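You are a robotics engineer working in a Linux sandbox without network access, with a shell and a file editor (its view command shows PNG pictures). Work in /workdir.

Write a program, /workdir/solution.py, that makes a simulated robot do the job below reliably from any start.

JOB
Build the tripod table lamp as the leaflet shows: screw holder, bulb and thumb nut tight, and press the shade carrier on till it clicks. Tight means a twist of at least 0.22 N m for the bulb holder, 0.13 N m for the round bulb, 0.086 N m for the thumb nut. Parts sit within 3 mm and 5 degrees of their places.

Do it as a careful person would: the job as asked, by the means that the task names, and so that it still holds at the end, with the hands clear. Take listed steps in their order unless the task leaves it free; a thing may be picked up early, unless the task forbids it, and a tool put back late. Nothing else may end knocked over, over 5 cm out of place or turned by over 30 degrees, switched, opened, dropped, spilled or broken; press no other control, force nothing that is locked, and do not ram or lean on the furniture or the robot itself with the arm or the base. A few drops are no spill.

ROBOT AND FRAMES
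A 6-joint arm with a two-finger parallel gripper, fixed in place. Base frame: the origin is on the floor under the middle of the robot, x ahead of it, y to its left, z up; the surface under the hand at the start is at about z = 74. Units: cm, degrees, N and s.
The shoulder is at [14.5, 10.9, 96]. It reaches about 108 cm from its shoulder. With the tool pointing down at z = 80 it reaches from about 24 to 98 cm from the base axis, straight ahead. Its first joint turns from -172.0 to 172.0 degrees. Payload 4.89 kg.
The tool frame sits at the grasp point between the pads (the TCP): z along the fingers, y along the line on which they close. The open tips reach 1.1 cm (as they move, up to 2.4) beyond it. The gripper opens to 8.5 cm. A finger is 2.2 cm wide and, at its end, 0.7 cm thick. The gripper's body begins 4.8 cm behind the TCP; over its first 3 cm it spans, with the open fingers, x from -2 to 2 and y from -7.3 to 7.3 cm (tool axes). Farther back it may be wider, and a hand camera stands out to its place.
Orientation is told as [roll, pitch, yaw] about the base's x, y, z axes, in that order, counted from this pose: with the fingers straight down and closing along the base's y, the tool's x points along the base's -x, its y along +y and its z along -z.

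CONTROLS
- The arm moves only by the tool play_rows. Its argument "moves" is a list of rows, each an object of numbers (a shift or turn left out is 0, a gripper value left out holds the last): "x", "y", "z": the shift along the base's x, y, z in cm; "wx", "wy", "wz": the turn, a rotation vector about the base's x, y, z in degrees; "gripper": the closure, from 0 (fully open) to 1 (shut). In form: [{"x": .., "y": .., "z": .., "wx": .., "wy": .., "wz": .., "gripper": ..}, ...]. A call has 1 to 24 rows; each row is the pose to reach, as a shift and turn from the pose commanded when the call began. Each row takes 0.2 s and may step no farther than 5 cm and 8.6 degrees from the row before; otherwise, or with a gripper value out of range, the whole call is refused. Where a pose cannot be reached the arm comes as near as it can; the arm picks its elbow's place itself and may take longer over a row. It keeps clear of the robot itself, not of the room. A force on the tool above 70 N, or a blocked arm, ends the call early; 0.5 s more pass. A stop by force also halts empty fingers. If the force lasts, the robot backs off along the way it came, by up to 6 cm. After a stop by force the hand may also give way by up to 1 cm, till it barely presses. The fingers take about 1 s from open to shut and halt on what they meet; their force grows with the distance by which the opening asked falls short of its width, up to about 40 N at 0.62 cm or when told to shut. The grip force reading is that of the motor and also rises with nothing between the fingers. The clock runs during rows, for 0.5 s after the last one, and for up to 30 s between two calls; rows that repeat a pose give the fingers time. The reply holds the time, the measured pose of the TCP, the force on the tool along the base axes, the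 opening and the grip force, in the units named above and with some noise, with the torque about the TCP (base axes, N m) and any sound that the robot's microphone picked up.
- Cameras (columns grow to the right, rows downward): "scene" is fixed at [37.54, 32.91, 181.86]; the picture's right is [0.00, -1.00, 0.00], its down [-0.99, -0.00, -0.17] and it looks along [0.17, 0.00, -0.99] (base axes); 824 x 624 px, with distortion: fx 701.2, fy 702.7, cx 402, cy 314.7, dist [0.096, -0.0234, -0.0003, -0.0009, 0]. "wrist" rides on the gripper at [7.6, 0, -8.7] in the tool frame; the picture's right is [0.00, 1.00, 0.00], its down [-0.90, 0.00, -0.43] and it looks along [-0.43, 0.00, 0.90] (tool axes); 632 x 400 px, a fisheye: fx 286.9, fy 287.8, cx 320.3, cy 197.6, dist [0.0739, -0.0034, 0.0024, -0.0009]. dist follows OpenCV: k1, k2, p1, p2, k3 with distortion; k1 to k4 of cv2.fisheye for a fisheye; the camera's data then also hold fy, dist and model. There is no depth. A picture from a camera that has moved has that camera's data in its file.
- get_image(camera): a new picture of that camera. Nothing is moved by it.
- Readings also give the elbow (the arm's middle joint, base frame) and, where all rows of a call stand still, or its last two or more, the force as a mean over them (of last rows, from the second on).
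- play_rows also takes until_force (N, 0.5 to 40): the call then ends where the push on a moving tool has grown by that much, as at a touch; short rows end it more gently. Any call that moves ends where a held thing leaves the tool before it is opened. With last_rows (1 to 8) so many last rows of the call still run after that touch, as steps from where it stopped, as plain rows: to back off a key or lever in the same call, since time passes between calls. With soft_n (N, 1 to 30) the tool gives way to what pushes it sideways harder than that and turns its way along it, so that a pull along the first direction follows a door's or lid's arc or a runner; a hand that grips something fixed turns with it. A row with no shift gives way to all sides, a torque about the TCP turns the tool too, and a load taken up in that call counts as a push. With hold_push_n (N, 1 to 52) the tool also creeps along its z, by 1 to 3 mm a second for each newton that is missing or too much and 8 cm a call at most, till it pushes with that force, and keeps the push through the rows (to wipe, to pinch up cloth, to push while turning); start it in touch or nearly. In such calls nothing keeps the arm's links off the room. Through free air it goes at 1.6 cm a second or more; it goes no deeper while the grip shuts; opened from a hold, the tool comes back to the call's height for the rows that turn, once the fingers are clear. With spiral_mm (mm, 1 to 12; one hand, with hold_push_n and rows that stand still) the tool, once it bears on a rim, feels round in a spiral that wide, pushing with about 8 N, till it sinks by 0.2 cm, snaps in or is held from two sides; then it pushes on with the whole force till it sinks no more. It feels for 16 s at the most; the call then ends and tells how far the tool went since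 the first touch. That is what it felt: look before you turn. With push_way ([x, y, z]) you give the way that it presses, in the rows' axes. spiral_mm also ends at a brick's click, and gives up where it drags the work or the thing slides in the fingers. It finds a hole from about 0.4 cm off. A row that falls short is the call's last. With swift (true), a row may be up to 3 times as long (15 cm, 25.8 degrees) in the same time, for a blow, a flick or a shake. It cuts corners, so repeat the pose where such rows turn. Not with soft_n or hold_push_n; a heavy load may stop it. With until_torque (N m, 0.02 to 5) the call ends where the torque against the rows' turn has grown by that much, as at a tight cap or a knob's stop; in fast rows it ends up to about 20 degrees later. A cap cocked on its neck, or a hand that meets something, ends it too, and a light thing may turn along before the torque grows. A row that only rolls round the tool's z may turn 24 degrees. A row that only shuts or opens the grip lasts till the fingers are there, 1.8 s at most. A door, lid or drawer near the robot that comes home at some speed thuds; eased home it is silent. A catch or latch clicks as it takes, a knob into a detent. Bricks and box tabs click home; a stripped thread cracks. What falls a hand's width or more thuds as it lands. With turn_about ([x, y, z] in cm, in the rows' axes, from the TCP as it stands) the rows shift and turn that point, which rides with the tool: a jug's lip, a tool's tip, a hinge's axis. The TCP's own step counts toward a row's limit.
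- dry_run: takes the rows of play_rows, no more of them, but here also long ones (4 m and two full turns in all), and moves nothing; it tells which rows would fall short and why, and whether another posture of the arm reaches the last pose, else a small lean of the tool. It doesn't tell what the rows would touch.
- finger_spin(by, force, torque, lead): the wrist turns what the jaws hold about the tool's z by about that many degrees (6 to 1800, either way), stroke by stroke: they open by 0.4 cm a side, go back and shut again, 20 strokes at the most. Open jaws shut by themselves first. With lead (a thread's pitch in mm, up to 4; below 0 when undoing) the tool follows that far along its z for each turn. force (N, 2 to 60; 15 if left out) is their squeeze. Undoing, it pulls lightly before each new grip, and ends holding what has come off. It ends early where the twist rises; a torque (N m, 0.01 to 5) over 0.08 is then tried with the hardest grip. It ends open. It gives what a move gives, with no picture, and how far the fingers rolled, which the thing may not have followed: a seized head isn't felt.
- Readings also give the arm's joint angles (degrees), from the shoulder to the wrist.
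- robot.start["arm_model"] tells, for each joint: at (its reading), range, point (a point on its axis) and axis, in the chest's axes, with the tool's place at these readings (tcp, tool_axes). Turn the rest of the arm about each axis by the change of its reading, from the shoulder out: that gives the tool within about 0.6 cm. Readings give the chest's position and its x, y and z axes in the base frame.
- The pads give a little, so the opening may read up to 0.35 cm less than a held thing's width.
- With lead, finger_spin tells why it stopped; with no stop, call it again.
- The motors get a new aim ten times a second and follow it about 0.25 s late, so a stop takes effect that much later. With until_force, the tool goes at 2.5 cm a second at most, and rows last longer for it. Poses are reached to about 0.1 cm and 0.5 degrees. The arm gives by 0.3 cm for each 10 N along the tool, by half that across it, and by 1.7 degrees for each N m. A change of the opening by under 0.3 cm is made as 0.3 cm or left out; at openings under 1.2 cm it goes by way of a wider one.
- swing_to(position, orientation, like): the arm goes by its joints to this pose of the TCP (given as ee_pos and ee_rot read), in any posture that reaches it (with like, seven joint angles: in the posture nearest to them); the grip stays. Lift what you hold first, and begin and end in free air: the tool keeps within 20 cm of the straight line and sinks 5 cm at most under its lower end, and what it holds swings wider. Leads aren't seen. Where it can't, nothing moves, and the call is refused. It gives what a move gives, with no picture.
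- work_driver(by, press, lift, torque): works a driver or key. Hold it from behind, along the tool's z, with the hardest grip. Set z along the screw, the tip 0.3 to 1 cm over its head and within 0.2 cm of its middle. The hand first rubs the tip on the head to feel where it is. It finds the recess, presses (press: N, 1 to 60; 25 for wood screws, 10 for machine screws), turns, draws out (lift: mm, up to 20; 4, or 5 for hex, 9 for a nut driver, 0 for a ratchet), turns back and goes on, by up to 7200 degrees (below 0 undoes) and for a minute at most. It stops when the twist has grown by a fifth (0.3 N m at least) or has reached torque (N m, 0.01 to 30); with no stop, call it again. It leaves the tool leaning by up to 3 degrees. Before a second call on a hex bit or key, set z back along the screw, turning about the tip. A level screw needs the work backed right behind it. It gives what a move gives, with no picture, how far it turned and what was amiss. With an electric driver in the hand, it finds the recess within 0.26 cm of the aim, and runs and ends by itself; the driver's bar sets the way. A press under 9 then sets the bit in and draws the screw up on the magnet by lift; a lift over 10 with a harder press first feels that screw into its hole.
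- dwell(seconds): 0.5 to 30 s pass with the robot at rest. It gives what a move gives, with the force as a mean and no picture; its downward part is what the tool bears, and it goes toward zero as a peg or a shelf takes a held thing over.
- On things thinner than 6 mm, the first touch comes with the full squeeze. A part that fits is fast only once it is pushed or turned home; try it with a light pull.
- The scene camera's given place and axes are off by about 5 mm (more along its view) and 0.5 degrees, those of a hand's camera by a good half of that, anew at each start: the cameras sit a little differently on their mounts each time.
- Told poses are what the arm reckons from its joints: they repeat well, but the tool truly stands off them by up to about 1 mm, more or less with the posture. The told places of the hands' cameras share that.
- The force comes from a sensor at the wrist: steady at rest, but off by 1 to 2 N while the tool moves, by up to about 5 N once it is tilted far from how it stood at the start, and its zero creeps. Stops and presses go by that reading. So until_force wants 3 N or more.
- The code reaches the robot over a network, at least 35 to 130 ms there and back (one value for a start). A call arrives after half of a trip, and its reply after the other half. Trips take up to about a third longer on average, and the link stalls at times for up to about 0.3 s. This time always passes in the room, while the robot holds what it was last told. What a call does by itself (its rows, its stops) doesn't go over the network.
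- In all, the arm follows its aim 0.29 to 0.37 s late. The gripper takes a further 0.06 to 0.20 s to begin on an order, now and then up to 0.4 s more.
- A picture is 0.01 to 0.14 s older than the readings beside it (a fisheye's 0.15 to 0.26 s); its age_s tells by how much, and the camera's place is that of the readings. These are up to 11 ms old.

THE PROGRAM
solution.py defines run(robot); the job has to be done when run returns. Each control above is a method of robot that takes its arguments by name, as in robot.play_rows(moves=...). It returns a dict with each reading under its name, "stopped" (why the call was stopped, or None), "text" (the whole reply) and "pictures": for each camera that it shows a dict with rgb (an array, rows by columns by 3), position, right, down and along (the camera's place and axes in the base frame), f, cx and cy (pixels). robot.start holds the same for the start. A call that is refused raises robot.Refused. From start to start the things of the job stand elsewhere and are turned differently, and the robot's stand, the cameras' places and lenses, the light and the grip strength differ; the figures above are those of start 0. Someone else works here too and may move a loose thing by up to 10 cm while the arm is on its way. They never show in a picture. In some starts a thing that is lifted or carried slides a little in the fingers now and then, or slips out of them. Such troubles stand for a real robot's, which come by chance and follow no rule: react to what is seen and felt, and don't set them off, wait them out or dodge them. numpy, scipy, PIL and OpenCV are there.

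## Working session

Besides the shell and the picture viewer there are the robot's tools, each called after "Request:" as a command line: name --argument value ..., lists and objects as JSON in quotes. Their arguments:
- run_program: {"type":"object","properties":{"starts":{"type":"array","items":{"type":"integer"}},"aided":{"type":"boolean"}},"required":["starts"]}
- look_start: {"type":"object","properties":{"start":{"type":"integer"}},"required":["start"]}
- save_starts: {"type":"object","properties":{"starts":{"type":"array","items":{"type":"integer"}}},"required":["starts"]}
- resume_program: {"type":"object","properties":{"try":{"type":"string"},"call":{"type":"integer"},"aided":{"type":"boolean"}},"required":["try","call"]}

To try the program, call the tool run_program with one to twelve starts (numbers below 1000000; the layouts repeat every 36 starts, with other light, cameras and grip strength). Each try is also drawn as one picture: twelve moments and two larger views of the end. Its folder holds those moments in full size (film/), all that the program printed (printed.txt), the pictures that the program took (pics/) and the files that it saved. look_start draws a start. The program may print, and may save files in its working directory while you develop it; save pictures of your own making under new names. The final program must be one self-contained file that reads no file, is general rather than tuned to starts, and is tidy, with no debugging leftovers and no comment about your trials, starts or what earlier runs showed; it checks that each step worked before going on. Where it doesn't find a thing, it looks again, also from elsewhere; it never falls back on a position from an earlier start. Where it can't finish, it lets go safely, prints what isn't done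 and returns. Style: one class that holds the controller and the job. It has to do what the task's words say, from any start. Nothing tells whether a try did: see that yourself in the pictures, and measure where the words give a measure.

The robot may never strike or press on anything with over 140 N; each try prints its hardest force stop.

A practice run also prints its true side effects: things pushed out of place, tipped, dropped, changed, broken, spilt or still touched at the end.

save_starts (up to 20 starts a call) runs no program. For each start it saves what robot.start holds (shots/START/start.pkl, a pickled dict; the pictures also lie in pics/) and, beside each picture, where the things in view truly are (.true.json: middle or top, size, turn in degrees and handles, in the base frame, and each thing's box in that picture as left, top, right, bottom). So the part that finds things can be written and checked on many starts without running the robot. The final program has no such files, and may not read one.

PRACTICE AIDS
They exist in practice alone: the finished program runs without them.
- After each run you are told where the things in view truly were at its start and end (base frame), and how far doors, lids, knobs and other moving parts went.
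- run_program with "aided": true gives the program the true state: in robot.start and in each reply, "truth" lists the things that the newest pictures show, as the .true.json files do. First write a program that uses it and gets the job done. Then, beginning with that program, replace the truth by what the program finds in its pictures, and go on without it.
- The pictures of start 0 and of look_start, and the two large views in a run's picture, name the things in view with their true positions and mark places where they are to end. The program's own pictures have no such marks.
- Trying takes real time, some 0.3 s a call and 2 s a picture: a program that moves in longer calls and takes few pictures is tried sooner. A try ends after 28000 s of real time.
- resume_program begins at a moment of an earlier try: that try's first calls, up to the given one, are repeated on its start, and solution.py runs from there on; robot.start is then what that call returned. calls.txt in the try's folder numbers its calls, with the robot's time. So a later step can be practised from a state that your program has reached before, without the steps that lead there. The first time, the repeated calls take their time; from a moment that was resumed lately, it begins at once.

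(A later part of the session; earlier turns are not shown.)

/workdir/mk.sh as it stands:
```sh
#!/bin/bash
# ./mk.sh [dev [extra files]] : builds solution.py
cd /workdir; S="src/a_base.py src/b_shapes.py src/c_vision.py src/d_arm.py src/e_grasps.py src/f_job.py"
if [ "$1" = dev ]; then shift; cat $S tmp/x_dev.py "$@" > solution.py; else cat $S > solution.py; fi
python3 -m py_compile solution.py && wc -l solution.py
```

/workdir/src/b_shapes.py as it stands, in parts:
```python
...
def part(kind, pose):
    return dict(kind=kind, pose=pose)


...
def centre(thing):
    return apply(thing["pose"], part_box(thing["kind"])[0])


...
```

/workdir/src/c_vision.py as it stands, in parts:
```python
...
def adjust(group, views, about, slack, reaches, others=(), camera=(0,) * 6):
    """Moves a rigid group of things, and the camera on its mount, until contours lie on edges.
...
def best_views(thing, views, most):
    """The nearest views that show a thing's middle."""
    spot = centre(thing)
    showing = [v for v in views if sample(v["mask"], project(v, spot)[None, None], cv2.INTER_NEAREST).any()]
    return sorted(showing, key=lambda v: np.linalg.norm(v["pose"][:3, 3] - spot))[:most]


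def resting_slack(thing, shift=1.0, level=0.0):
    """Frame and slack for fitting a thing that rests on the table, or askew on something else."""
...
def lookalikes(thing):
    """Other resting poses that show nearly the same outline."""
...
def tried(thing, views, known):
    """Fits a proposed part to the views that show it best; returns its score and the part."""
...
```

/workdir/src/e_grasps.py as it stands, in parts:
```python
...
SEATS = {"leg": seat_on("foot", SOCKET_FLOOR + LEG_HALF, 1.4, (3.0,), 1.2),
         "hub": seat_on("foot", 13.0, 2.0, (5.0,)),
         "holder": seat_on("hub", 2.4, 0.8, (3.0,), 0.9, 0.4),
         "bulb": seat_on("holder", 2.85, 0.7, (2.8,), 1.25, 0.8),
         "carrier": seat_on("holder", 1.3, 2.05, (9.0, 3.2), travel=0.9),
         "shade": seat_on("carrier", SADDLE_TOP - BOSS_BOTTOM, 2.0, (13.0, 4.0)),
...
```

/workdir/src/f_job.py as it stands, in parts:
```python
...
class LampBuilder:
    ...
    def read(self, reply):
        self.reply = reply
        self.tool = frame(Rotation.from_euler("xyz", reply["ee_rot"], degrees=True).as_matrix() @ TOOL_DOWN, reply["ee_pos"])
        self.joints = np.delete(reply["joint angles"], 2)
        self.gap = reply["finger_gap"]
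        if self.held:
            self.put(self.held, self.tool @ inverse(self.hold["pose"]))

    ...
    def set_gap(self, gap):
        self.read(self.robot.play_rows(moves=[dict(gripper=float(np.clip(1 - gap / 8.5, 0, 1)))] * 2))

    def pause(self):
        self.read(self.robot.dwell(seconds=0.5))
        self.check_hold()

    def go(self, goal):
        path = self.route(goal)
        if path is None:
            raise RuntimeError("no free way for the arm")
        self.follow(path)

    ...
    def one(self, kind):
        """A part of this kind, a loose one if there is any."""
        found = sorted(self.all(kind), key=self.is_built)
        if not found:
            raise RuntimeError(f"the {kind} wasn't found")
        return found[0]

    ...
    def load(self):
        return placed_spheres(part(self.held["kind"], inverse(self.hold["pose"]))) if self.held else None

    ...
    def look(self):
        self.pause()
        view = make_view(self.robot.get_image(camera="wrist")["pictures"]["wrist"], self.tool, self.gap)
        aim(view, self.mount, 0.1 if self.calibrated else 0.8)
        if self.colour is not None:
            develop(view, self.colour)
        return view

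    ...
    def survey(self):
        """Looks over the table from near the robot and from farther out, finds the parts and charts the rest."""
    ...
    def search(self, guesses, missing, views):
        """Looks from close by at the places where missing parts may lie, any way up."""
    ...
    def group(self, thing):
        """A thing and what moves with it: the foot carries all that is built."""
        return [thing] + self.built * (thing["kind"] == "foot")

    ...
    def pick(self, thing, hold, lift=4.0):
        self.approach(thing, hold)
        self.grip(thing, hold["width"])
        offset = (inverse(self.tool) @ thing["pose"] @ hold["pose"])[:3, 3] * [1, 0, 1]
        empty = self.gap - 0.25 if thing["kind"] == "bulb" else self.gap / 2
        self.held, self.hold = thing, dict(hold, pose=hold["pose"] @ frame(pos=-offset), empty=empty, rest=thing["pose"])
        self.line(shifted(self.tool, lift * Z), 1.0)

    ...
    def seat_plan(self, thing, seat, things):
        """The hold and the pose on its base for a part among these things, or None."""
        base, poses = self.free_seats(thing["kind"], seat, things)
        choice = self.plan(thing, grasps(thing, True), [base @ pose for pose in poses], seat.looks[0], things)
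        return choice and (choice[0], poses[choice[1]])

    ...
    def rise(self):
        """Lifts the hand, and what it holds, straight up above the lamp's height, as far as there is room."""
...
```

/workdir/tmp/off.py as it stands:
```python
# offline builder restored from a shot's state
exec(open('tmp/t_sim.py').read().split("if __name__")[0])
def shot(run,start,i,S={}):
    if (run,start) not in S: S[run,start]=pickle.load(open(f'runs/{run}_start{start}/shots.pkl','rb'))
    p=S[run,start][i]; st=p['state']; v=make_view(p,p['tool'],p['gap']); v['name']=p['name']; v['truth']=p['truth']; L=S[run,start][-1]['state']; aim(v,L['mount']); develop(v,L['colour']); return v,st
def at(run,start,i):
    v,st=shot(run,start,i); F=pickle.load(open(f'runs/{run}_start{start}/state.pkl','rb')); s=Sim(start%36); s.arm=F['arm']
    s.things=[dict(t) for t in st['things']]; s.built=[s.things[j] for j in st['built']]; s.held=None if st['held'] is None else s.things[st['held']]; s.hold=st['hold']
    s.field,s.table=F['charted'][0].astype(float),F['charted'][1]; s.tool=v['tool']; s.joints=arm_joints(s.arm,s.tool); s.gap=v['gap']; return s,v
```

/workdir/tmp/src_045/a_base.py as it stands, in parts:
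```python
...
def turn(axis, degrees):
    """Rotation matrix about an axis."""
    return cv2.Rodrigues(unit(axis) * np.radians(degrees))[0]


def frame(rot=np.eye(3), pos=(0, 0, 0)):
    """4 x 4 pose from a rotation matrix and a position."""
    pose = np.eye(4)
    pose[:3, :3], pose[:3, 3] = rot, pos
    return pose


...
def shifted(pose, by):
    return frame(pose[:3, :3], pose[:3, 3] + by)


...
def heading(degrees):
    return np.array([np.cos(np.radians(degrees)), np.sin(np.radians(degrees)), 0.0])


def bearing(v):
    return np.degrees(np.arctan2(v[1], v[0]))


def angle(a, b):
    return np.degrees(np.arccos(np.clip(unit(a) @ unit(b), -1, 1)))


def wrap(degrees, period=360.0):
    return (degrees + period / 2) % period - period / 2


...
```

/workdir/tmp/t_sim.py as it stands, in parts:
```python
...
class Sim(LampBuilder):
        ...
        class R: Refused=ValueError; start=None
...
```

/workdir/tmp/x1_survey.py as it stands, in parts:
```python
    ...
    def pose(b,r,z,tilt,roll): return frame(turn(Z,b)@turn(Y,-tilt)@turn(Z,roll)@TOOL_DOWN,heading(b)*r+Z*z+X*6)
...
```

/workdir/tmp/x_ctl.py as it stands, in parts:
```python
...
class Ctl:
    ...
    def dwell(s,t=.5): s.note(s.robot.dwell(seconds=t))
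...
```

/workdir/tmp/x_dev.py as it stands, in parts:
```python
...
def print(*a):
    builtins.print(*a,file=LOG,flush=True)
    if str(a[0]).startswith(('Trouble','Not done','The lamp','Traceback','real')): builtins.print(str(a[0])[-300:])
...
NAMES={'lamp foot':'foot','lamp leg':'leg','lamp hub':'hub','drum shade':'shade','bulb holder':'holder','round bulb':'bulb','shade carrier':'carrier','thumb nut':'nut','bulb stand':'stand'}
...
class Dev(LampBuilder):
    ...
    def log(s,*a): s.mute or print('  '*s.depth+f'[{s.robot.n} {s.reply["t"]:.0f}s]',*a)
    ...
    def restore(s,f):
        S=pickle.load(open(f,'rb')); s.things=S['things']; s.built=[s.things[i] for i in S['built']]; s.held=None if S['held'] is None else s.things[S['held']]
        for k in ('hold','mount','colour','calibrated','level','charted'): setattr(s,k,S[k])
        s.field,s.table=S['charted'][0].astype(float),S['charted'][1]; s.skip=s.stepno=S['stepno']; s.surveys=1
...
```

```bash
cd /workdir && for s in 122 123 124 125 126 127 128; do echo $s $(grep -c Trouble runs/071_start$s/log.txt) $(grep "fit shade" runs/071_start$s/log.txt); done
cat > tmp/x_r.py <<'E'
def drop_over(d,off,az,lift=13):
    t=d.one('shade'); seat=SEATS['shade']; hold,pose=d.seat_plan(t,seat,d.things); d.pick(t,hold)
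    goal=shifted(d.one('carrier')['pose']@pose@d.hold['pose'],lift*Z+off*heading(az)); d.go(goal)
    d.log('DROP over lamp',off,az,'spokes at',wrap(bearing(t['pose'][:3,0])-az,120)); d.set_gap(4.5); d.held=None; d.robot.dwell(seconds=3); t['lost']=True; d.fallen.add('shade')
def tell(d):
    T={NAMES.get(u['name']):u for u in d.truth}
    if 'shade' in T and 'foot' in T: builtins.print('RESULT',np.subtract(T['shade']['centre'],[*T['foot']['centre'][:2],74]),'tilt',T['shade']['tilt'],'yaw',T['shade']['yaw'],'foot',T['foot']['centre'],T['foot']['tilt'])
def MAIN(d):
    d.restore(CK); drop_over(d,OFF,AZ); d.rise(); d.look(); tell(d)
    d.find_parts=lambda v:None; d.survey(); d.pause()
E
```

```text
122 0 [68 137s] refit shade ['17', '16', '20', '18', '11'] OK 0.72 moved [-0.1 -0.07 0. 0. 0. -0.27] err [-0.08 0.07 -0.01] tilt 0.0/0 yaw -0.2 [587 1218s] fit shade [592 1229s] refit shade ['64'] OK 0.81 moved [ 0.07 -0.05 0. 0. 0. 0.23] err [-0.01 0.02 -0.01] tilt 0.0/0 yaw 0.1 [634 1308s] refit shade ['67'] OK 0.83 moved [ 0.06 0. -0.04 0.05 0.04 -0.56] err [-0.01 0.06 0.02] tilt 0.2/0 yaw -0.5 [648 1332s] refit shade ['69'] OK 0.91 moved [ 0. -0.01 0. 0.12 0.03 -0.35] err [-0. 0.09 0.01] tilt 0.2/0 yaw -0.3 [657 1348s] refit shade ['70'] OK 0.91 moved [ 0.02 -0.02 0. -0.07 0.01 0. ] err [-0.01 0.12 0.01] tilt 0.2/0 yaw -0.3
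123 0 [53 111s] refit shade ['7', '8', '9', '15', '6'] OK 0.78 moved [ 0.01 0.03 0. 0. 0. -0.14] err [-0.05 -0.03 -0.01] tilt 0.0/0 yaw -0.1 [584 1274s] fit shade [588 1282s] refit shade ['61'] OK 0.87 moved [-0.02 -0.06 0. 0. 0. 0.05] err [-0.07 -0.09 -0.01] tilt 0.0/0 yaw -0.0 [618 1348s] refit shade ['64'] OK 0.93 moved [-0.11 -0.01 0.05 0.04 0.06 -0.18] err [-0.05 -0.01 -0.04] tilt 0.1/0 yaw 0.3 [630 1369s] refit shade ['66'] OK 0.93 moved [-0.06 -0.01 -0. 0.04 0.1 -0.22] err [-0.04 0.01 -0.04] tilt 0.1/0 yaw 0.3 [638 1384s] refit shade ['67'] OK 0.93 moved [-0.01 -0.01 0. -0.01 0.02 0. ] err [-0.04 0.04 -0.01] tilt 0.1/0 yaw 0.3
124 2 [67 136s] refit shade ['19', '20', '18', '11', '12'] OK 0.59 moved [-0.02 -0.06 0. 0. 0. 0.32] err [-0.16 -0.15 -0.01] tilt 0.0/0 yaw -0.5 [127 282s] refit shade ['33', '34', '32', '35', '22'] OK 0.65 moved [0.02 0.03 0. 0. 0. 1.1 ] err [-0.14 -0.13 -0.01] tilt 0.0/0 yaw 0.6 [637 1386s] refit shade ['91', '92', '93', '80', '90'] OK 0.54 moved [-0.04 -0.07 0. 0. 0. -1.08] err [-0.18 -0.19 -0.01] tilt 0.0/0 yaw -0.5 [751 1607s] fit shade [756 1618s] refit shade ['110'] OK 0.78 moved [0.04 0.12 0. 0. 0. 0.57] err [-0.13 -0.08 -0.01] tilt 0.0/0 yaw 0.1 [786 1680s] refit shade ['113'] OK 0.86 moved [-0.03 0.02 0.05 0.13 -0.02 -0.53] err [-0.12 -0.04 0. ] tilt 1.2/1 yaw 0.2 [800 1704s] refit shade ['115'] OK 0.89 moved [ 0.01 -0.01 0. -0.06 -0.17 -0.45] err [-0.13 -0.01 0.04] tilt 1.3/1 yaw 0.2 [809 1719s] refit shade ['116'] OK 0.90 moved [ 0. -0.01 0. -0.02 -0.03 -0. ] err [-0.11 0.01 0.07] tilt 1.3/1 yaw 0.2
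125 1 [68 140s] refit shade ['19', '20', '18', '12', '11'] OK 0.67 moved [-0.05 -0.02 0. 0. 0. -0.19] err [-0.19 -0.01 -0.01] tilt 0.0/0 yaw -0.3 [118 271s] refit shade ['34', '33', '32', '22'] OK 0.67 moved [ 0.02 -0.02 0. 0. 0. 0.23] err [-0.17 -0.02 -0.01] tilt 0.0/0 yaw -0.1 [627 1354s] fit shade [631 1360s] refit shade ['79'] OK 0.76 moved [ 0.02 -0.02 0. 0. 0. 0.08] err [-0.15 -0.04 -0.01] tilt 0.0/0 yaw 0.0 [661 1424s] refit shade ['82'] OK 0.78 moved [ 0.05 -0.06 0.11 -0.06 -0.3 -0.29] err [-0.16 0.04 -0.03] tilt 0.3/0 yaw 0.4 [676 1451s] refit shade ['84'] OK 0.89 moved [ 0.03 -0.05 0. -0.06 -0.23 -0.21] err [-0.19 0. 0.02] tilt 0.2/0 yaw 0.5 [683 1465s] refit shade ['85'] OK 0.90 moved [-0. -0.02 0. -0.07 0.03 0.04] err [-0.2 0. 0.07] tilt 0.2/0 yaw 0.6
126 1 [137 272s] refit shade ['38', '37', '41', '33', '32'] OK 0.79 moved [-0.02 -0.04 0. 0. 0. 0.08] err [-0.17 -0.07 -0.01] tilt 0.0/0 yaw -0.2 [645 1309s] fit shade [649 1315s] refit shade ['85'] OK 0.83 moved [0.03 0.04 0. 0. 0. 0.11] err [-0.14 -0.02 -0.01] tilt 0.0/0 yaw -0.1 [679 1377s] refit shade ['88'] OK 0.93 moved [-0.04 0.01 -0.14 0.01 0.19 -0.12] err [-0.1 -0.02 -0.05] tilt 0.5/0 yaw -0.1 [693 1398s] refit shade ['90'] OK 0.93 moved [-0.02 -0.01 0. 0.03 0.23 -0.11] err [-0.12 -0. -0.06] tilt 0.5/0 yaw -0.0 [702 1414s] refit shade ['91'] OK 0.91 moved [-0.01 -0. 0. -0.01 0.02 -0.02] err [-0.09 -0.02 -0.06] tilt 0.5/0 yaw -0.1
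127 1 [55 102s] refit shade ['13', '7', '8', '12', '16'] OK 0.73 moved [-0.03 0.07 0. 0. 0. 0.23] err [ 0.03 0.08 -0.01] tilt 0.0/0 yaw 0.3 [341 649s] refit shade ['47', '48', '46', '41', '40'] OK 0.79 moved [ 0.06 -0.06 0. 0. 0. -0.08] err [ 0.08 0.02 -0.01] tilt 0.0/0 yaw 0.2 [617 1302s] fit shade [622 1314s] refit shade ['71'] OK 0.78 moved [-0.1 -0.07 0. 0. 0. -0.09] err [-0.02 -0.05 -0.01] tilt 0.0/0 yaw 0.2 [652 1377s] refit shade ['74'] OK 0.92 moved [ 0.04 -0.04 0.01 -0.14 -0.09 0.39] err [-0.06 -0.07 0.08] tilt 1.3/1 yaw 0.5 [665 1398s] refit shade ['76'] OK 0.91 moved [ 0.04 -0.05 0. -0.21 -0.07 0.44] err [-0.02 -0.04 0.05] tilt 1.3/1 yaw 0.6 [674 1414s] refit shade ['77'] OK 0.92 moved [ 0.01 -0.01 0. -0.02 0.05 0.03] err [-0.03 -0.02 0.05] tilt 1.2/1 yaw 0.6
128 1 [68 136s] refit shade ['19', '20', '18', '12', '11'] OK 0.76 moved [ 0. 0.02 0. 0. 0. -0.4 ] err [-0.05 -0.13 -0.01] tilt 0.0/0 yaw -0.6 [429 953s] refit shade ['60', '59', '49', '57', '51'] OK 0.73 moved [-0.02 -0.01 0. 0. 0. 0.15] err [-0.07 -0.14 -0.01] tilt 0.0/0 yaw -0.5 [616 1341s] fit shade [620 1348s] refit shade ['75'] OK 0.83 moved [0.04 0. 0. 0. 0. 0.15] err [-0.03 -0.14 -0.01] tilt 0.0/0 yaw -0.3 [651 1413s] refit shade ['78'] OK 0.87 moved [ 0.01 -0.11 0.09 0.03 -0.04 0.31] err [-0.05 -0.05 -0.01] tilt 1.5/1 yaw -0.3 [665 1436s] refit shade ['80'] OK 0.93 moved [ 0.01 -0.02 0. -0.01 -0. 0.29] err [-0.07 -0.01 0.05] tilt 1.5/1 yaw -0.4 [674 1451s] refit shade ['81'] OK 0.93 moved [ 0.01 -0.01 -0. -0.06 -0.04 0.01] err [-0.07 -0.05 0.04] tilt 1.5/1 yaw -0.3
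```

```bash
cd /workdir && cat > tmp/dr.sh <<'E'
#!/bin/bash
cd /workdir; echo "CK='/workdir/runs/071_start123/ck_584.pkl'; OFF,AZ=$1,$2" > tmp/x_p.py; ./mk.sh dev tmp/x_r.py tmp/x_p.py
E
chmod +x tmp/dr.sh; tmp/dr.sh 0.9 40
```

```text
2308 solution.py
```

Request:
resume_program --try "071_start123" --call 584 --aided true

```text
start 123: the program ran to its end; ended at 1373 s after 47 calls; force stops 0; side effects: none; picture: runs/073_start123/film.png
truly, at the start (base frame, cm): lamp foot middle [48.3, 20.9, 82.1], turned -110.0 degrees; lamp leg middle [68.2, 13.0, 74.7], turned -96.0 degrees; lamp leg middle [70.4, 4.7, 74.7], turned -93.0 degrees; lamp leg middle [70.8, -2.7, 74.7], turned -91.0 degrees; lamp hub middle [71.5, 27.4, 75.0], turned -128.0 degrees; drum shade middle [70.2, 54.6, 79.3], turned -106.0 degrees; bulb holder middle [73.0, -12.5, 75.8], turned -73.0 degrees; round bulb middle [43.4, -5.6, 75.5], turned -138.0 degrees; shade carrier middle [55.7, 38.0, 80.0], turned -114.0 degrees; thumb nut middle [51.5, 52.3, 75.2], turned -54.0 degrees; block letter middle [53.0, -12.5, 77.4], turned -90.0 degrees; block letter middle [62.0, -12.5, 77.4], turned -90.0 degrees; block letter middle [53.0, -20.5, 77.4], turned -90.0 degrees; bulb stand middle [56.0, -4.5, 75.0], turned -90.0 degrees; block letter middle [62.0, -20.5, 77.4], turned -90.0 degrees; block letter middle [53.0, -28.5, 77.4], turned -90.0 degrees
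truly, at the end (base frame, cm): lamp foot middle [54.1, 15.9, 82.1], turned -154.0 degrees; lamp leg middle [57.5, 15.7, 81.6], turned 176.0 degrees; lamp leg middle [52.2, 13.2, 81.6], turned -123.0 degrees; lamp leg middle [52.7, 19.0, 81.6], turned 116.0 degrees; lamp hub middle [54.2, 15.9, 88.0], turned -158.0 degrees; drum shade middle [54.3, 16.0, 97.4], turned -156.0 degrees; bulb holder middle [54.1, 15.9, 90.8], turned -94.0 degrees; round bulb middle [54.1, 15.9, 94.4], turned 177.0 degrees; shade carrier middle [54.2, 15.9, 95.4], turned -35.0 degrees; thumb nut middle [51.5, 52.3, 75.2], turned -54.0 degrees
RESULT [ 0.2  0.1 23.4] tilt 8 yaw -156.0 foot [54.1, 15.9, 82.1] 0
real 35 s cpu 3 s mem 234 MB
```

```bash
cd /workdir && tmp/dr.sh 1.8 200
```

```text
2308 solution.py
```

Request:
resume_program --try "071_start123" --call 584 --aided true

```text
start 123: the program ran to its end; ended at 1374 s after 48 calls; force stops 0; side effects: none; picture: runs/074_start123/film.png
truly, at the start (base frame, cm): lamp foot middle [48.3, 20.9, 82.1], turned -110.0 degrees; lamp leg middle [68.2, 13.0, 74.7], turned -96.0 degrees; lamp leg middle [70.4, 4.7, 74.7], turned -93.0 degrees; lamp leg middle [70.8, -2.7, 74.7], turned -91.0 degrees; lamp hub middle [71.5, 27.4, 75.0], turned -128.0 degrees; drum shade middle [70.2, 54.6, 79.3], turned -106.0 degrees; bulb holder middle [73.0, -12.5, 75.8], turned -73.0 degrees; round bulb middle [43.4, -5.6, 75.5], turned -138.0 degrees; shade carrier middle [55.7, 38.0, 80.0], turned -114.0 degrees; thumb nut middle [51.5, 52.3, 75.2], turned -54.0 degrees; block letter middle [53.0, -12.5, 77.4], turned -90.0 degrees; block letter middle [62.0, -12.5, 77.4], turned -90.0 degrees; block letter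 middle [53.0, -20.5, 77.4], turned -90.0 degrees; bulb stand middle [56.0, -4.5, 75.0], turned -90.0 degrees; block letter middle [62.0, -20.5, 77.4], turned -90.0 degrees; block letter middle [53.0, -28.5, 77.4], turned -90.0 degrees
truly, at the end (base frame, cm): lamp foot middle [54.1, 15.9, 82.1], turned -154.0 degrees; lamp leg middle [57.5, 15.7, 81.6], turned 176.0 degrees; lamp leg middle [52.2, 13.2, 81.6], turned -123.0 degrees; lamp leg middle [52.7, 19.0, 81.6], turned 116.0 degrees; lamp hub middle [54.2, 15.9, 88.0], turned -158.0 degrees; drum shade middle [53.2, 15.6, 95.1], turned -157.0 degrees; bulb holder middle [54.1, 15.9, 90.8], turned -94.0 degrees; round bulb middle [54.1, 15.9, 94.4], turned 177.0 degrees; shade carrier middle [54.2, 15.9, 95.4], turned -35.0 degrees; thumb nut middle [51.5, 52.3, 75.2], turned -54.0 degrees
RESULT [-0.9 -0.3 21.1] tilt 14 yaw -157.0 foot [54.1, 15.9, 82.1] 0
real 37 s cpu 3 s mem 234 MB
```

```bash
cd /workdir && tmp/dr.sh 4 100
```

```text
2308 solution.py
```

Request:
resume_program --try "071_start123" --call 584 --aided true

```text
start 123: the program ran to its end; ended at 1369 s after 43 calls; force stops 0; side effects: none; picture: runs/075_start123/film.png
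truly, at the start (base frame, cm): lamp foot middle [48.3, 20.9, 82.1], turned -110.0 degrees; lamp leg middle [68.2, 13.0, 74.7], turned -96.0 degrees; lamp leg middle [70.4, 4.7, 74.7], turned -93.0 degrees; lamp leg middle [70.8, -2.7, 74.7], turned -91.0 degrees; lamp hub middle [71.5, 27.4, 75.0], turned -128.0 degrees; drum shade middle [70.2, 54.6, 79.3], turned -106.0 degrees; bulb holder middle [73.0, -12.5, 75.8], turned -73.0 degrees; round bulb middle [43.4, -5.6, 75.5], turned -138.0 degrees; shade carrier middle [55.7, 38.0, 80.0], turned -114.0 degrees; thumb nut middle [51.5, 52.3, 75.2], turned -54.0 degrees; block letter middle [53.0, -12.5, 77.4], turned -90.0 degrees; block letter middle [62.0, -12.5, 77.4], turned -90.0 degrees; block letter middle [53.0, -20.5, 77.4], turned -90.0 degrees; bulb stand middle [56.0, -4.5, 75.0], turned -90.0 degrees; block letter middle [62.0, -20.5, 77.4], turned -90.0 degrees; block letter middle [53.0, -28.5, 77.4], turned -90.0 degrees
truly, at the end (base frame, cm): lamp foot middle [54.1, 15.9, 82.1], turned -154.0 degrees; lamp leg middle [57.5, 15.7, 81.6], turned 176.0 degrees; lamp leg middle [52.2, 13.2, 81.6], turned -123.0 degrees; lamp leg middle [52.7, 19.0, 81.6], turned 116.0 degrees; lamp hub middle [54.2, 15.9, 88.0], turned -158.0 degrees; drum shade middle [56.4, 17.5, 80.7], turned 179.0 degrees; bulb holder middle [54.1, 15.9, 90.8], turned -94.0 degrees; round bulb middle [54.1, 15.9, 94.4], turned 177.0 degrees; shade carrier middle [54.2, 15.9, 95.4], turned -35.0 degrees; thumb nut middle [51.5, 52.3, 75.2], turned -54.0 degrees
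RESULT [2.3 1.6 6.7] tilt 10 yaw 179.0 foot [54.1, 15.9, 82.1] 0
real 32 s cpu 3 s mem 231 MB
```

```bash
cd /workdir && tmp/dr.sh 7 60
```

```text
2308 solution.py
```

Request:
resume_program --try "071_start123" --call 584 --aided true

```text
start 123: the program ran to its end; ended at 1354 s after 44 calls; force stops 0; side effects: none; picture: runs/076_start123/film.png
truly, at the start (base frame, cm): lamp foot middle [48.3, 20.9, 82.1], turned -110.0 degrees; lamp leg middle [68.2, 13.0, 74.7], turned -96.0 degrees; lamp leg middle [70.4, 4.7, 74.7], turned -93.0 degrees; lamp leg middle [70.8, -2.7, 74.7], turned -91.0 degrees; lamp hub middle [71.5, 27.4, 75.0], turned -128.0 degrees; drum shade middle [70.2, 54.6, 79.3], turned -106.0 degrees; bulb holder middle [73.0, -12.5, 75.8], turned -73.0 degrees; round bulb middle [43.4, -5.6, 75.5], turned -138.0 degrees; shade carrier middle [55.7, 38.0, 80.0], turned -114.0 degrees; thumb nut middle [51.5, 52.3, 75.2], turned -54.0 degrees; block letter middle [53.0, -12.5, 77.4], turned -90.0 degrees; block letter middle [62.0, -12.5, 77.4], turned -90.0 degrees; block letter middle [53.0, -20.5, 77.4], turned -90.0 degrees; bulb stand middle [56.0, -4.5, 75.0], turned -90.0 degrees; block letter middle [62.0, -20.5, 77.4], turned -90.0 degrees; block letter middle [53.0, -28.5, 77.4], turned -90.0 degrees
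truly, at the end (base frame, cm): lamp foot middle [54.1, 15.9, 82.1], turned -154.0 degrees; lamp leg middle [57.5, 15.7, 81.6], turned 176.0 degrees; lamp leg middle [52.2, 13.2, 81.6], turned -123.0 degrees; lamp leg middle [52.7, 19.0, 81.6], turned 116.0 degrees; lamp hub middle [54.2, 15.9, 88.0], turned -158.0 degrees; drum shade middle [54.8, 17.8, 85.2], turned -162.0 degrees; bulb holder middle [54.1, 15.9, 90.8], turned -94.0 degrees; round bulb middle [54.1, 15.9, 94.4], turned 177.0 degrees; shade carrier middle [54.2, 16.0, 95.4], turned -35.0 degrees; thumb nut middle [51.5, 52.3, 75.2], turned -54.0 degrees
RESULT [ 0.7  1.9 11.2] tilt 28 yaw -162.0 foot [54.1, 15.9, 82.1] 0
real 27 s cpu 3 s mem 231 MB
```

```bash
cd /workdir && python3 - <<'E'
import glob,re,numpy as np,collections
D=collections.defaultdict(list)
for f in sorted(glob.glob('runs/0[4-7]*/log.txt')):
    L=open(f).read().split('\n')
    for i,l in enumerate(L):
        m=re.match(r'Trouble: the (\w+) slipped',l)
        if m:
            p=[x for x in L[i-3:i] if 'short, left' in x]
            if p:
                v=np.array(re.search(r'left \[([^\]]*)\]',p[-1]).group(1).split(),float); D[m.group(1)].append((round(np.hypot(*v[:2])),f[5:8]+'_'+f.split('start')[1].split('/')[0]))
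            else: D[m.group(1)].append((-1,f[5:18]))
for k,v in D.items(): print(k,' '.join(f'{a}({b})' if a<12 else str(a) for a,b in sorted(v)))
E
```

```text
leg -1(040_start23/l) -1(040_start33/l) -1(040_start33/l) -1(040_start34/l) -1(040_start34/l) 0(053_16) 0(056_70) 0(059_85) 0(065_109) 0(066_119) 0(072_131) 0(072_131) 0(072_134) 0(072_135) 15 21 25 31
holder -1(040_start23/l) 0(064_101) 0(072_135)
shade -1(044_start12/l) -1(044_start22/l) -1(044_start22/l) -1(044_start23/l) -1(044_start3/lo) 0(057_75) 0(059_83) 0(064_102) 0(065_107) 0(066_116) 0(072_131) 11(045_33) 16 26
foot 0(045_33)
nut 0(045_33) 0(045_33) 0(047_25) 0(059_84) 0(063_89) 0(064_103) 0(066_115) 0(066_115) 0(066_115) 0(066_119) 12 12 18 28 30 32 32 34
carrier 0(057_78) 0(059_88) 0(064_101) 0(064_102) 11(059_85) 18
bulb 0(059_83)
hub 0(065_105) 15
```

```bash
cd /workdir && python3 - <<'E'
import glob,re,numpy as np,collections
for f in sorted(glob.glob('runs/0[4-7]*/log.txt')):
    L=open(f).read().split('\n')
    for i,l in enumerate(L):
        m=re.match(r'Trouble: the (nut|shade|carrier|hub|holder|bulb) slipped',l)
        if m:
            p=[x for x in L[i-3:i] if 'short, left' in x]
            if p:
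                v=np.array(re.search(r'left \[([^\]]*)\]',p[-1]).group(1).split(),float)
                if np.hypot(*v[:2])<9:
                    j=max(k for k in range(i) if ' pick ' in L[k]); after='held gap' in ''.join(L[j:i])
                    row=re.search(r'in row (\d+)',p[-1])
                    print(m.group(1),f[5:18],v[:3],'CARRY' if after else 'lift',row and row.group(1), 'looked' if any(' hold ' in x for x in L[j:i]) else '')
E
```

```text
nut 045_start33/l [0.02 0.02 0.05] lift 6 
nut 045_start33/l [0.   0.01 0.05] lift 6 
nut 047_start25/l [-0.02 -0.04 -0.05] CARRY 4 looked
shade 057_start75/l [-0.01  0.02  0.35] lift 5 
carrier 057_start78/l [ 0.   -0.01  0.31] lift 5 
bulb 059_start83/l [ 0.   -0.05  0.04] lift 6 
shade 059_start83/l [0.03 0.01 0.13] lift 5 
nut 059_start84/l [ 0.   -0.03 -0.04] lift 6 
carrier 059_start88/l [ 0.01 -0.03 -3.58] CARRY 10 looked
nut 063_start89/l [0.01 0.01 0.48] lift 5 
holder 064_start101/ [ 0.    0.02 -0.03] lift 6 
carrier 064_start101/ [ 0.02  0.05 -0.01] lift 6 
carrier 064_start102/ [0.02 0.   0.03] lift 6 
shade 064_start102/ [-0.02  0.    0.53] lift 5 
nut 064_start103/ [0.01 0.04 0.01] lift 6 
hub 065_start105/ [0.02 0.04 0.02] lift 6 
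shade 065_start107/ [ 0.02 -0.03 -0.05] lift 6 
nut 066_start115/ [ 0.03  0.   -0.01] lift 6 
nut 066_start115/ [0.06 0.04 0.03] lift 6 
nut 066_start115/ [-0.04 -0.23  0.95] CARRY 9 
shade 066_start116/ [-0.02 -0.09 -0.05] lift 6 
nut 066_start119/ [-0.    0.04 -0.03] CARRY 22 
shade 072_start131/ [ 0.04  0.03 -0.01] CARRY 14 
holder 072_start135/ [0.03 0.04 0.04] lift 6 
```

```bash
cd /workdir && cat tmp/t_side.py; cat tmp/ov.py; sed -n 1,200p tmp/t_sim.py | cut -c1-220
```

```text
exec(open('tmp/off.py').read())
run=sys.argv[1]; st=int(sys.argv[2]); a,b=int(sys.argv[3]),int(sys.argv[4])
s,v=at(run,st,b-1); V=[shot(run,st,i)[0] for i in range(a,b)]
T=[u for v in V for u in v['truth'] if 'drum' in u['name']][-1]; print('truth',T['centre'],T['yaw'],T['tilt'])
known=[t for t in s.things if t['kind']!='shade' and t is not s.held]; sl=colour_slices(V,74)
for i,g in enumerate(proposals('shade',sl,74,60,UPSETS['shade'])):
    c=centre(g)
    if np.linalg.norm(c[:2]-T['centre'][:2])<7 and lies(g): b0=bearing(g['pose'][:3,2]); t=angle(g['pose'][:3,2],Z); m,u=tried(g,V,known); print(i,c,'%.0f %.0f'%(b0,t),len(best_views(g,V,5)),'%.2f'%m,centre(u),'%.0f'%bearing(u['pose'][:3,2]))
su=suspects('shade',V,sl,74,known); print('suspects',[(centre(u),round(angle(u['pose'][:3,2],Z))) for u in su])
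for g in su:
    if np.linalg.norm(centre(g)[:2]-T['centre'][:2])<7: m,u=identify(g,best_views(g,V,5),known,74); print('identify %.2f'%m,centre(u),'%.0f'%bearing(u['pose'][:3,2]),u.get('askew'))
# overlay of the state at the NEXT shot (after the fits) : ov.py RUN START idx..
exec(open('tmp/lib.py').read())
S=pickle.load(open(f'runs/{sys.argv[1]}_start{sys.argv[2]}/shots.pkl','rb')); ims=[]
for i in map(int,sys.argv[3:]):
    p=S[i]; st=p['state']; v=make_view(p,p['tool'],p['gap']); v['name']=p['name']; aim(v,st['mount']); develop(v,st['colour'])
    th=st['things']; foot=[t for t in th if t['kind']=='foot'][0]; g=[foot]+[th[j] for j in st['built']]
    adjust(g,[v],*resting_slack(foot,.5,.08),(.5,.35,.25,.15,.12),th)
    print(i,[(t['kind'],'%.2f/%d'%agreement(t,v,th)) for t in g])
    ims.append(draw(v,th,th,k=float(os.environ.get('K',1.5))))
mont(ims,'tmp/m.png',min(2,len(ims)))
# offline kinematic mock: runs the planner through the whole job
exec(open('tmp/lib.py').read())
for f in ('e_grasps','f_job'): exec(compile(open(f'src/{f}.py').read(),f'src/{f}.py','exec'))
import traceback
np.set_printoptions(precision=1,suppress=True,linewidth=170)
V=os.environ.get('V')
class Sim(LampBuilder):
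    def __init__(s,i):
        S=pickle.load(open(f'tmp/st/{i}.pkl','rb')); s.S=S
        class R: Refused=ValueError; start=None
        s.robot=R
        s.arm=S['arm']; s.level=74.; s.things=S['things']; s.built=[]; s.held=s.hold=None; s.field=distance_field(S['heights']); s.table=S['table']
        s.tool=S['tool']; s.joints=S['joints']; s.gap=8.5; s.ev=[]; s.rows=0; s.least=(9,''); s.stage=''; s.doubted=None; s.reply={'wrist_force':[0,0,0],'heard':'snap'}; s.barred=[]; s.fallen=set()
    def follow(s,poses,**o):
        for p in poses:
            q=arm_joints(s.arm,p)
            if q is None: raise RuntimeError(f'MOCK unreachable {p[:3,3]} from q {s.joints}')
            if abs(q-s.joints).max()>45: raise RuntimeError(f'MOCK joint jump {s.joints} {q}')
            if robot_spheres(s.arm,q,s.gap)[1]<0: s.ev.append('!self')
            s.joints=q; s.tool=p; s.rows+=1
            if s.held: s.put(s.held,s.tool@inverse(s.hold['pose']))
        return True
    def set_gap(s,g):
        s.gap=max(g,s.want) if g<s.gap else g
    want=0
    def pick(s,t,hold,lift=4.0):
        if V: print('  pick',t['kind'],centre(t),'tilt %.0f'%angle((t['pose']@hold['pose'])[:3,2],-Z),'room %.2f'%s.pick_room(t,hold,s.others(t)),arm_joints(s.arm,t['pose']@hold['pose']))
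        s.want=hold['width']; s.gap=hold['opening']; super().pick(t,hold,lift); s.want=0
    def grip(s,k,w): s.gap=w
    def pause(s): pass
    def look(s): return None
    def tour(s,poses):
        for pose in poses:
            path=s.route(pose) if s.room_at(arm_joints(s.arm,pose),s.gap,s.others(s.held),s.load())>AMPLE else None
            if path: s.follow(path)
            else: s.ev.append('noview')
        return []
    def refit(s,*a,**k): return True
    def measure_hold(s,v): pass
    def measure_base(s,b): pass
    def find_turn(s,*a): return True
    def measure_tip(s,v,r): pass
    def feel(s,way,f=4):
        if f==11: s.touches=[-1.0]
        k=s.touches.pop(0) if s.touches else .5; s.line(shifted(s.tool,unit(way)*(k if k>0 else np.linalg.norm(way)+k))); return True
    touches=[]
    def insert(s,t,seat): s.touches=[2,.65,.3,.45,.01,1.15] if t['kind']=='leg' else [-1.2,-.7] if seat.beside else [-.7]; return super().insert(t,seat)
    def survey(s): pass
    def set_down(s,g): s.touches=[-.4]; super().set_down(g)
    def screw(s,t):
        t['pose']=shifted(t['pose'],-SEATS[t['kind']].travel*Z); s.let_go(ROUND_GRIPS[t['kind']][0]+1.5)
    def relay(s,t,sh=()):
        a=centre(t); r=super().relay(t,sh); s.ev.append('relay %s %.0f t%.0f'%(t['kind'],np.linalg.norm(centre(t)-a),angle(t['pose'][:3,2],Z))+'X'*(not r)); return r
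    def carry_foot(s,hold,pose,lift):
        d=difference(s.one('foot')['pose'],pose); r=super().carry_foot(hold,pose,lift)
        if 1: s.ev.append('foot %.0f/%.0f%s'%(np.linalg.norm(d[:3]),d[5],'^'*(lift>2)))
        return r
    def attempt(s,step):
        t0=time.time()
        try: step(); return True
        except RuntimeError as e:
            s.ev.append(f'** {e}')
            if V: traceback.print_exc()
            return False
        finally:
            if time.time()-t0>12: s.ev.append('(%.0fs)'%(time.time()-t0))
def picture(s):
    h=s.S['heights']; k=6
    im=np.where(np.isinf(h),40,np.where(h>0,200-5*np.minimum(h,28),np.where(s.table,245,215))).astype(np.uint8); im=cv2.cvtColor(cv2.resize(im[::-1,::-1].copy(),None,fx=k,fy=k,interpolation=cv2.INTER_NEAREST),cv2.COLOR_G
    px=lambda p:(int((AREA[1][1]-.5-p[1])*k),int((AREA[1][0]-.5-p[0])*k))
    for r in (40,60,80,92): cv2.circle(im,px(s.arm['base']),r*k,(200,160,160),1)
    for t in s.things:
        col={'bulb':(0,0,255),'stand':(255,0,0),'carrier':(0,160,200),'leg':(30,70,130),'nut':(255,0,255),'holder':(0,160,0)}.get(t['kind'],(90,130,170))
        for p in placed_spheres(t): cv2.circle(im,px(p),int(p[3]*k*.7),col,-1)
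    return im[:int(118*k),int(18*k):int(140*k)]
if __name__=='__main__':
  ims=[]
  for i in map(int,sys.argv[1:]):
    s=Sim(i); t0=time.time(); ims.append(picture(s))
    import io,contextlib
    if V: s.build()
    else:
        with contextlib.redirect_stdout(io.StringIO()) as o: s.build()
    print(i,'OK' if len(s.built)==9 else f'FAIL {len(s.built)}','%.0fs'%(time.time()-t0),s.rows,'rows','; '.join(s.ev),flush=True); ims.append(picture(s))
  if os.environ.get('P'): mont(ims,'tmp/m.png',min(4,len(ims)))
```

```bash
cd /workdir && cat > tmp/t_perch.py <<'E'
exec(open('tmp/off.py').read())
def perches(kind, base, foot):
    yield base @ frame(pos=Z * SEATS[kind].height)
    for height, tilt, azimuth in itertools.product(np.arange(6.7, 24, HS), TILTS, range(0, 360, AZ)) if kind == "shade" else ():
        yield frame(turn(Z, azimuth) @ turn(Y, tilt), foot[:3, 3] + 1.8 * heading(azimuth) + height * Z) @ frame(pos=-5.3 * Z)
HS,TILTS,AZ=eval(os.environ.get('G','(3.3,(18,),60)')); RE=eval(os.environ.get('RE','(2,1.4,1)'))
for run,st,a,b in [('073',123,1,99),('074',123,1,99),('075',123,1,99),('076',123,1,99),('072',131,178,190),('072',131,159,173)]:
    N=len(pickle.load(open(f'runs/{run}_start{st}/shots.pkl','rb'))); b=min(b,N)
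    s,v=at(run,st,b-1); V=[shot(run,st,i)[0] for i in range(a,b)]
    T=[u for v in V for u in v['truth'] if 'drum' in u['name']][-1]
    known=[t for t in s.things if t['kind']!='shade']; t0=time.time(); R=[]
    for pose in perches('shade',s.one('carrier')['pose'],s.one('foot')['pose']):
        t=dict(part('shade',pose),askew=True); near=best_views(t,V,5)
        adjust([t],near,*resting_slack(t,2),RE,known); R.append(tried(t,V,known))
    R.sort(key=lambda r:-r[0]); best=R[0][1]
    m,u=max([R[0]]+[tried(dict(best,pose=p),V,known) for p in lookalikes(best)],key=lambda r:r[0])
    print(run,len(V),len(near),'%.0fs'%(time.time()-t0),len(R),np.array([r[0] for r in R[:8]])*100//1,'-> %.2f'%m,'err',centre(u)-T['centre'],'tilt %.0f/%d'%(angle(u['pose'][:3,2],Z),T['tilt']),'yaw %.0f'%wrap(bearing(u['pose'][:3,0])-T['yaw']+150,120))
E
python3 tmp/t_perch.py
```

```text
073 10 5 28s 37 [84. 84. 50. 25. 21. 20. 18. 17.] -> 0.84 err [ 0.  0. -0.] tilt 8/8 yaw 0
074 10 5 31s 37 [84. 84. 70. 69. 49. 25. 18. 18.] -> 0.84 err [ 0. -0.  0.] tilt 14/14 yaw -1
075 9 5 32s 37 [74. 74. 74. 16. 16. 15. 15. 15.] -> 0.75 err [ 0.  -0.   0.1] tilt 10/10 yaw 1
076 9 5 32s 37 [80. 80. 80. 22. 20. 18. 17. 16.] -> 0.81 err [ 0. -0. -0.] tilt 28/28 yaw 3
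072 12 3 19s 37 [78. 72. 68. 63. 62. 37. 33. 27.] -> 0.78 err [-0.1  0.  -0. ] tilt 0/0 yaw -0
072 14 5 26s 37 [17. 17. 17. 15. 15. 15. 14. 14.] -> 0.19 err [ 15.1 -20.4  14.5] tilt 24/0 yaw 32
```

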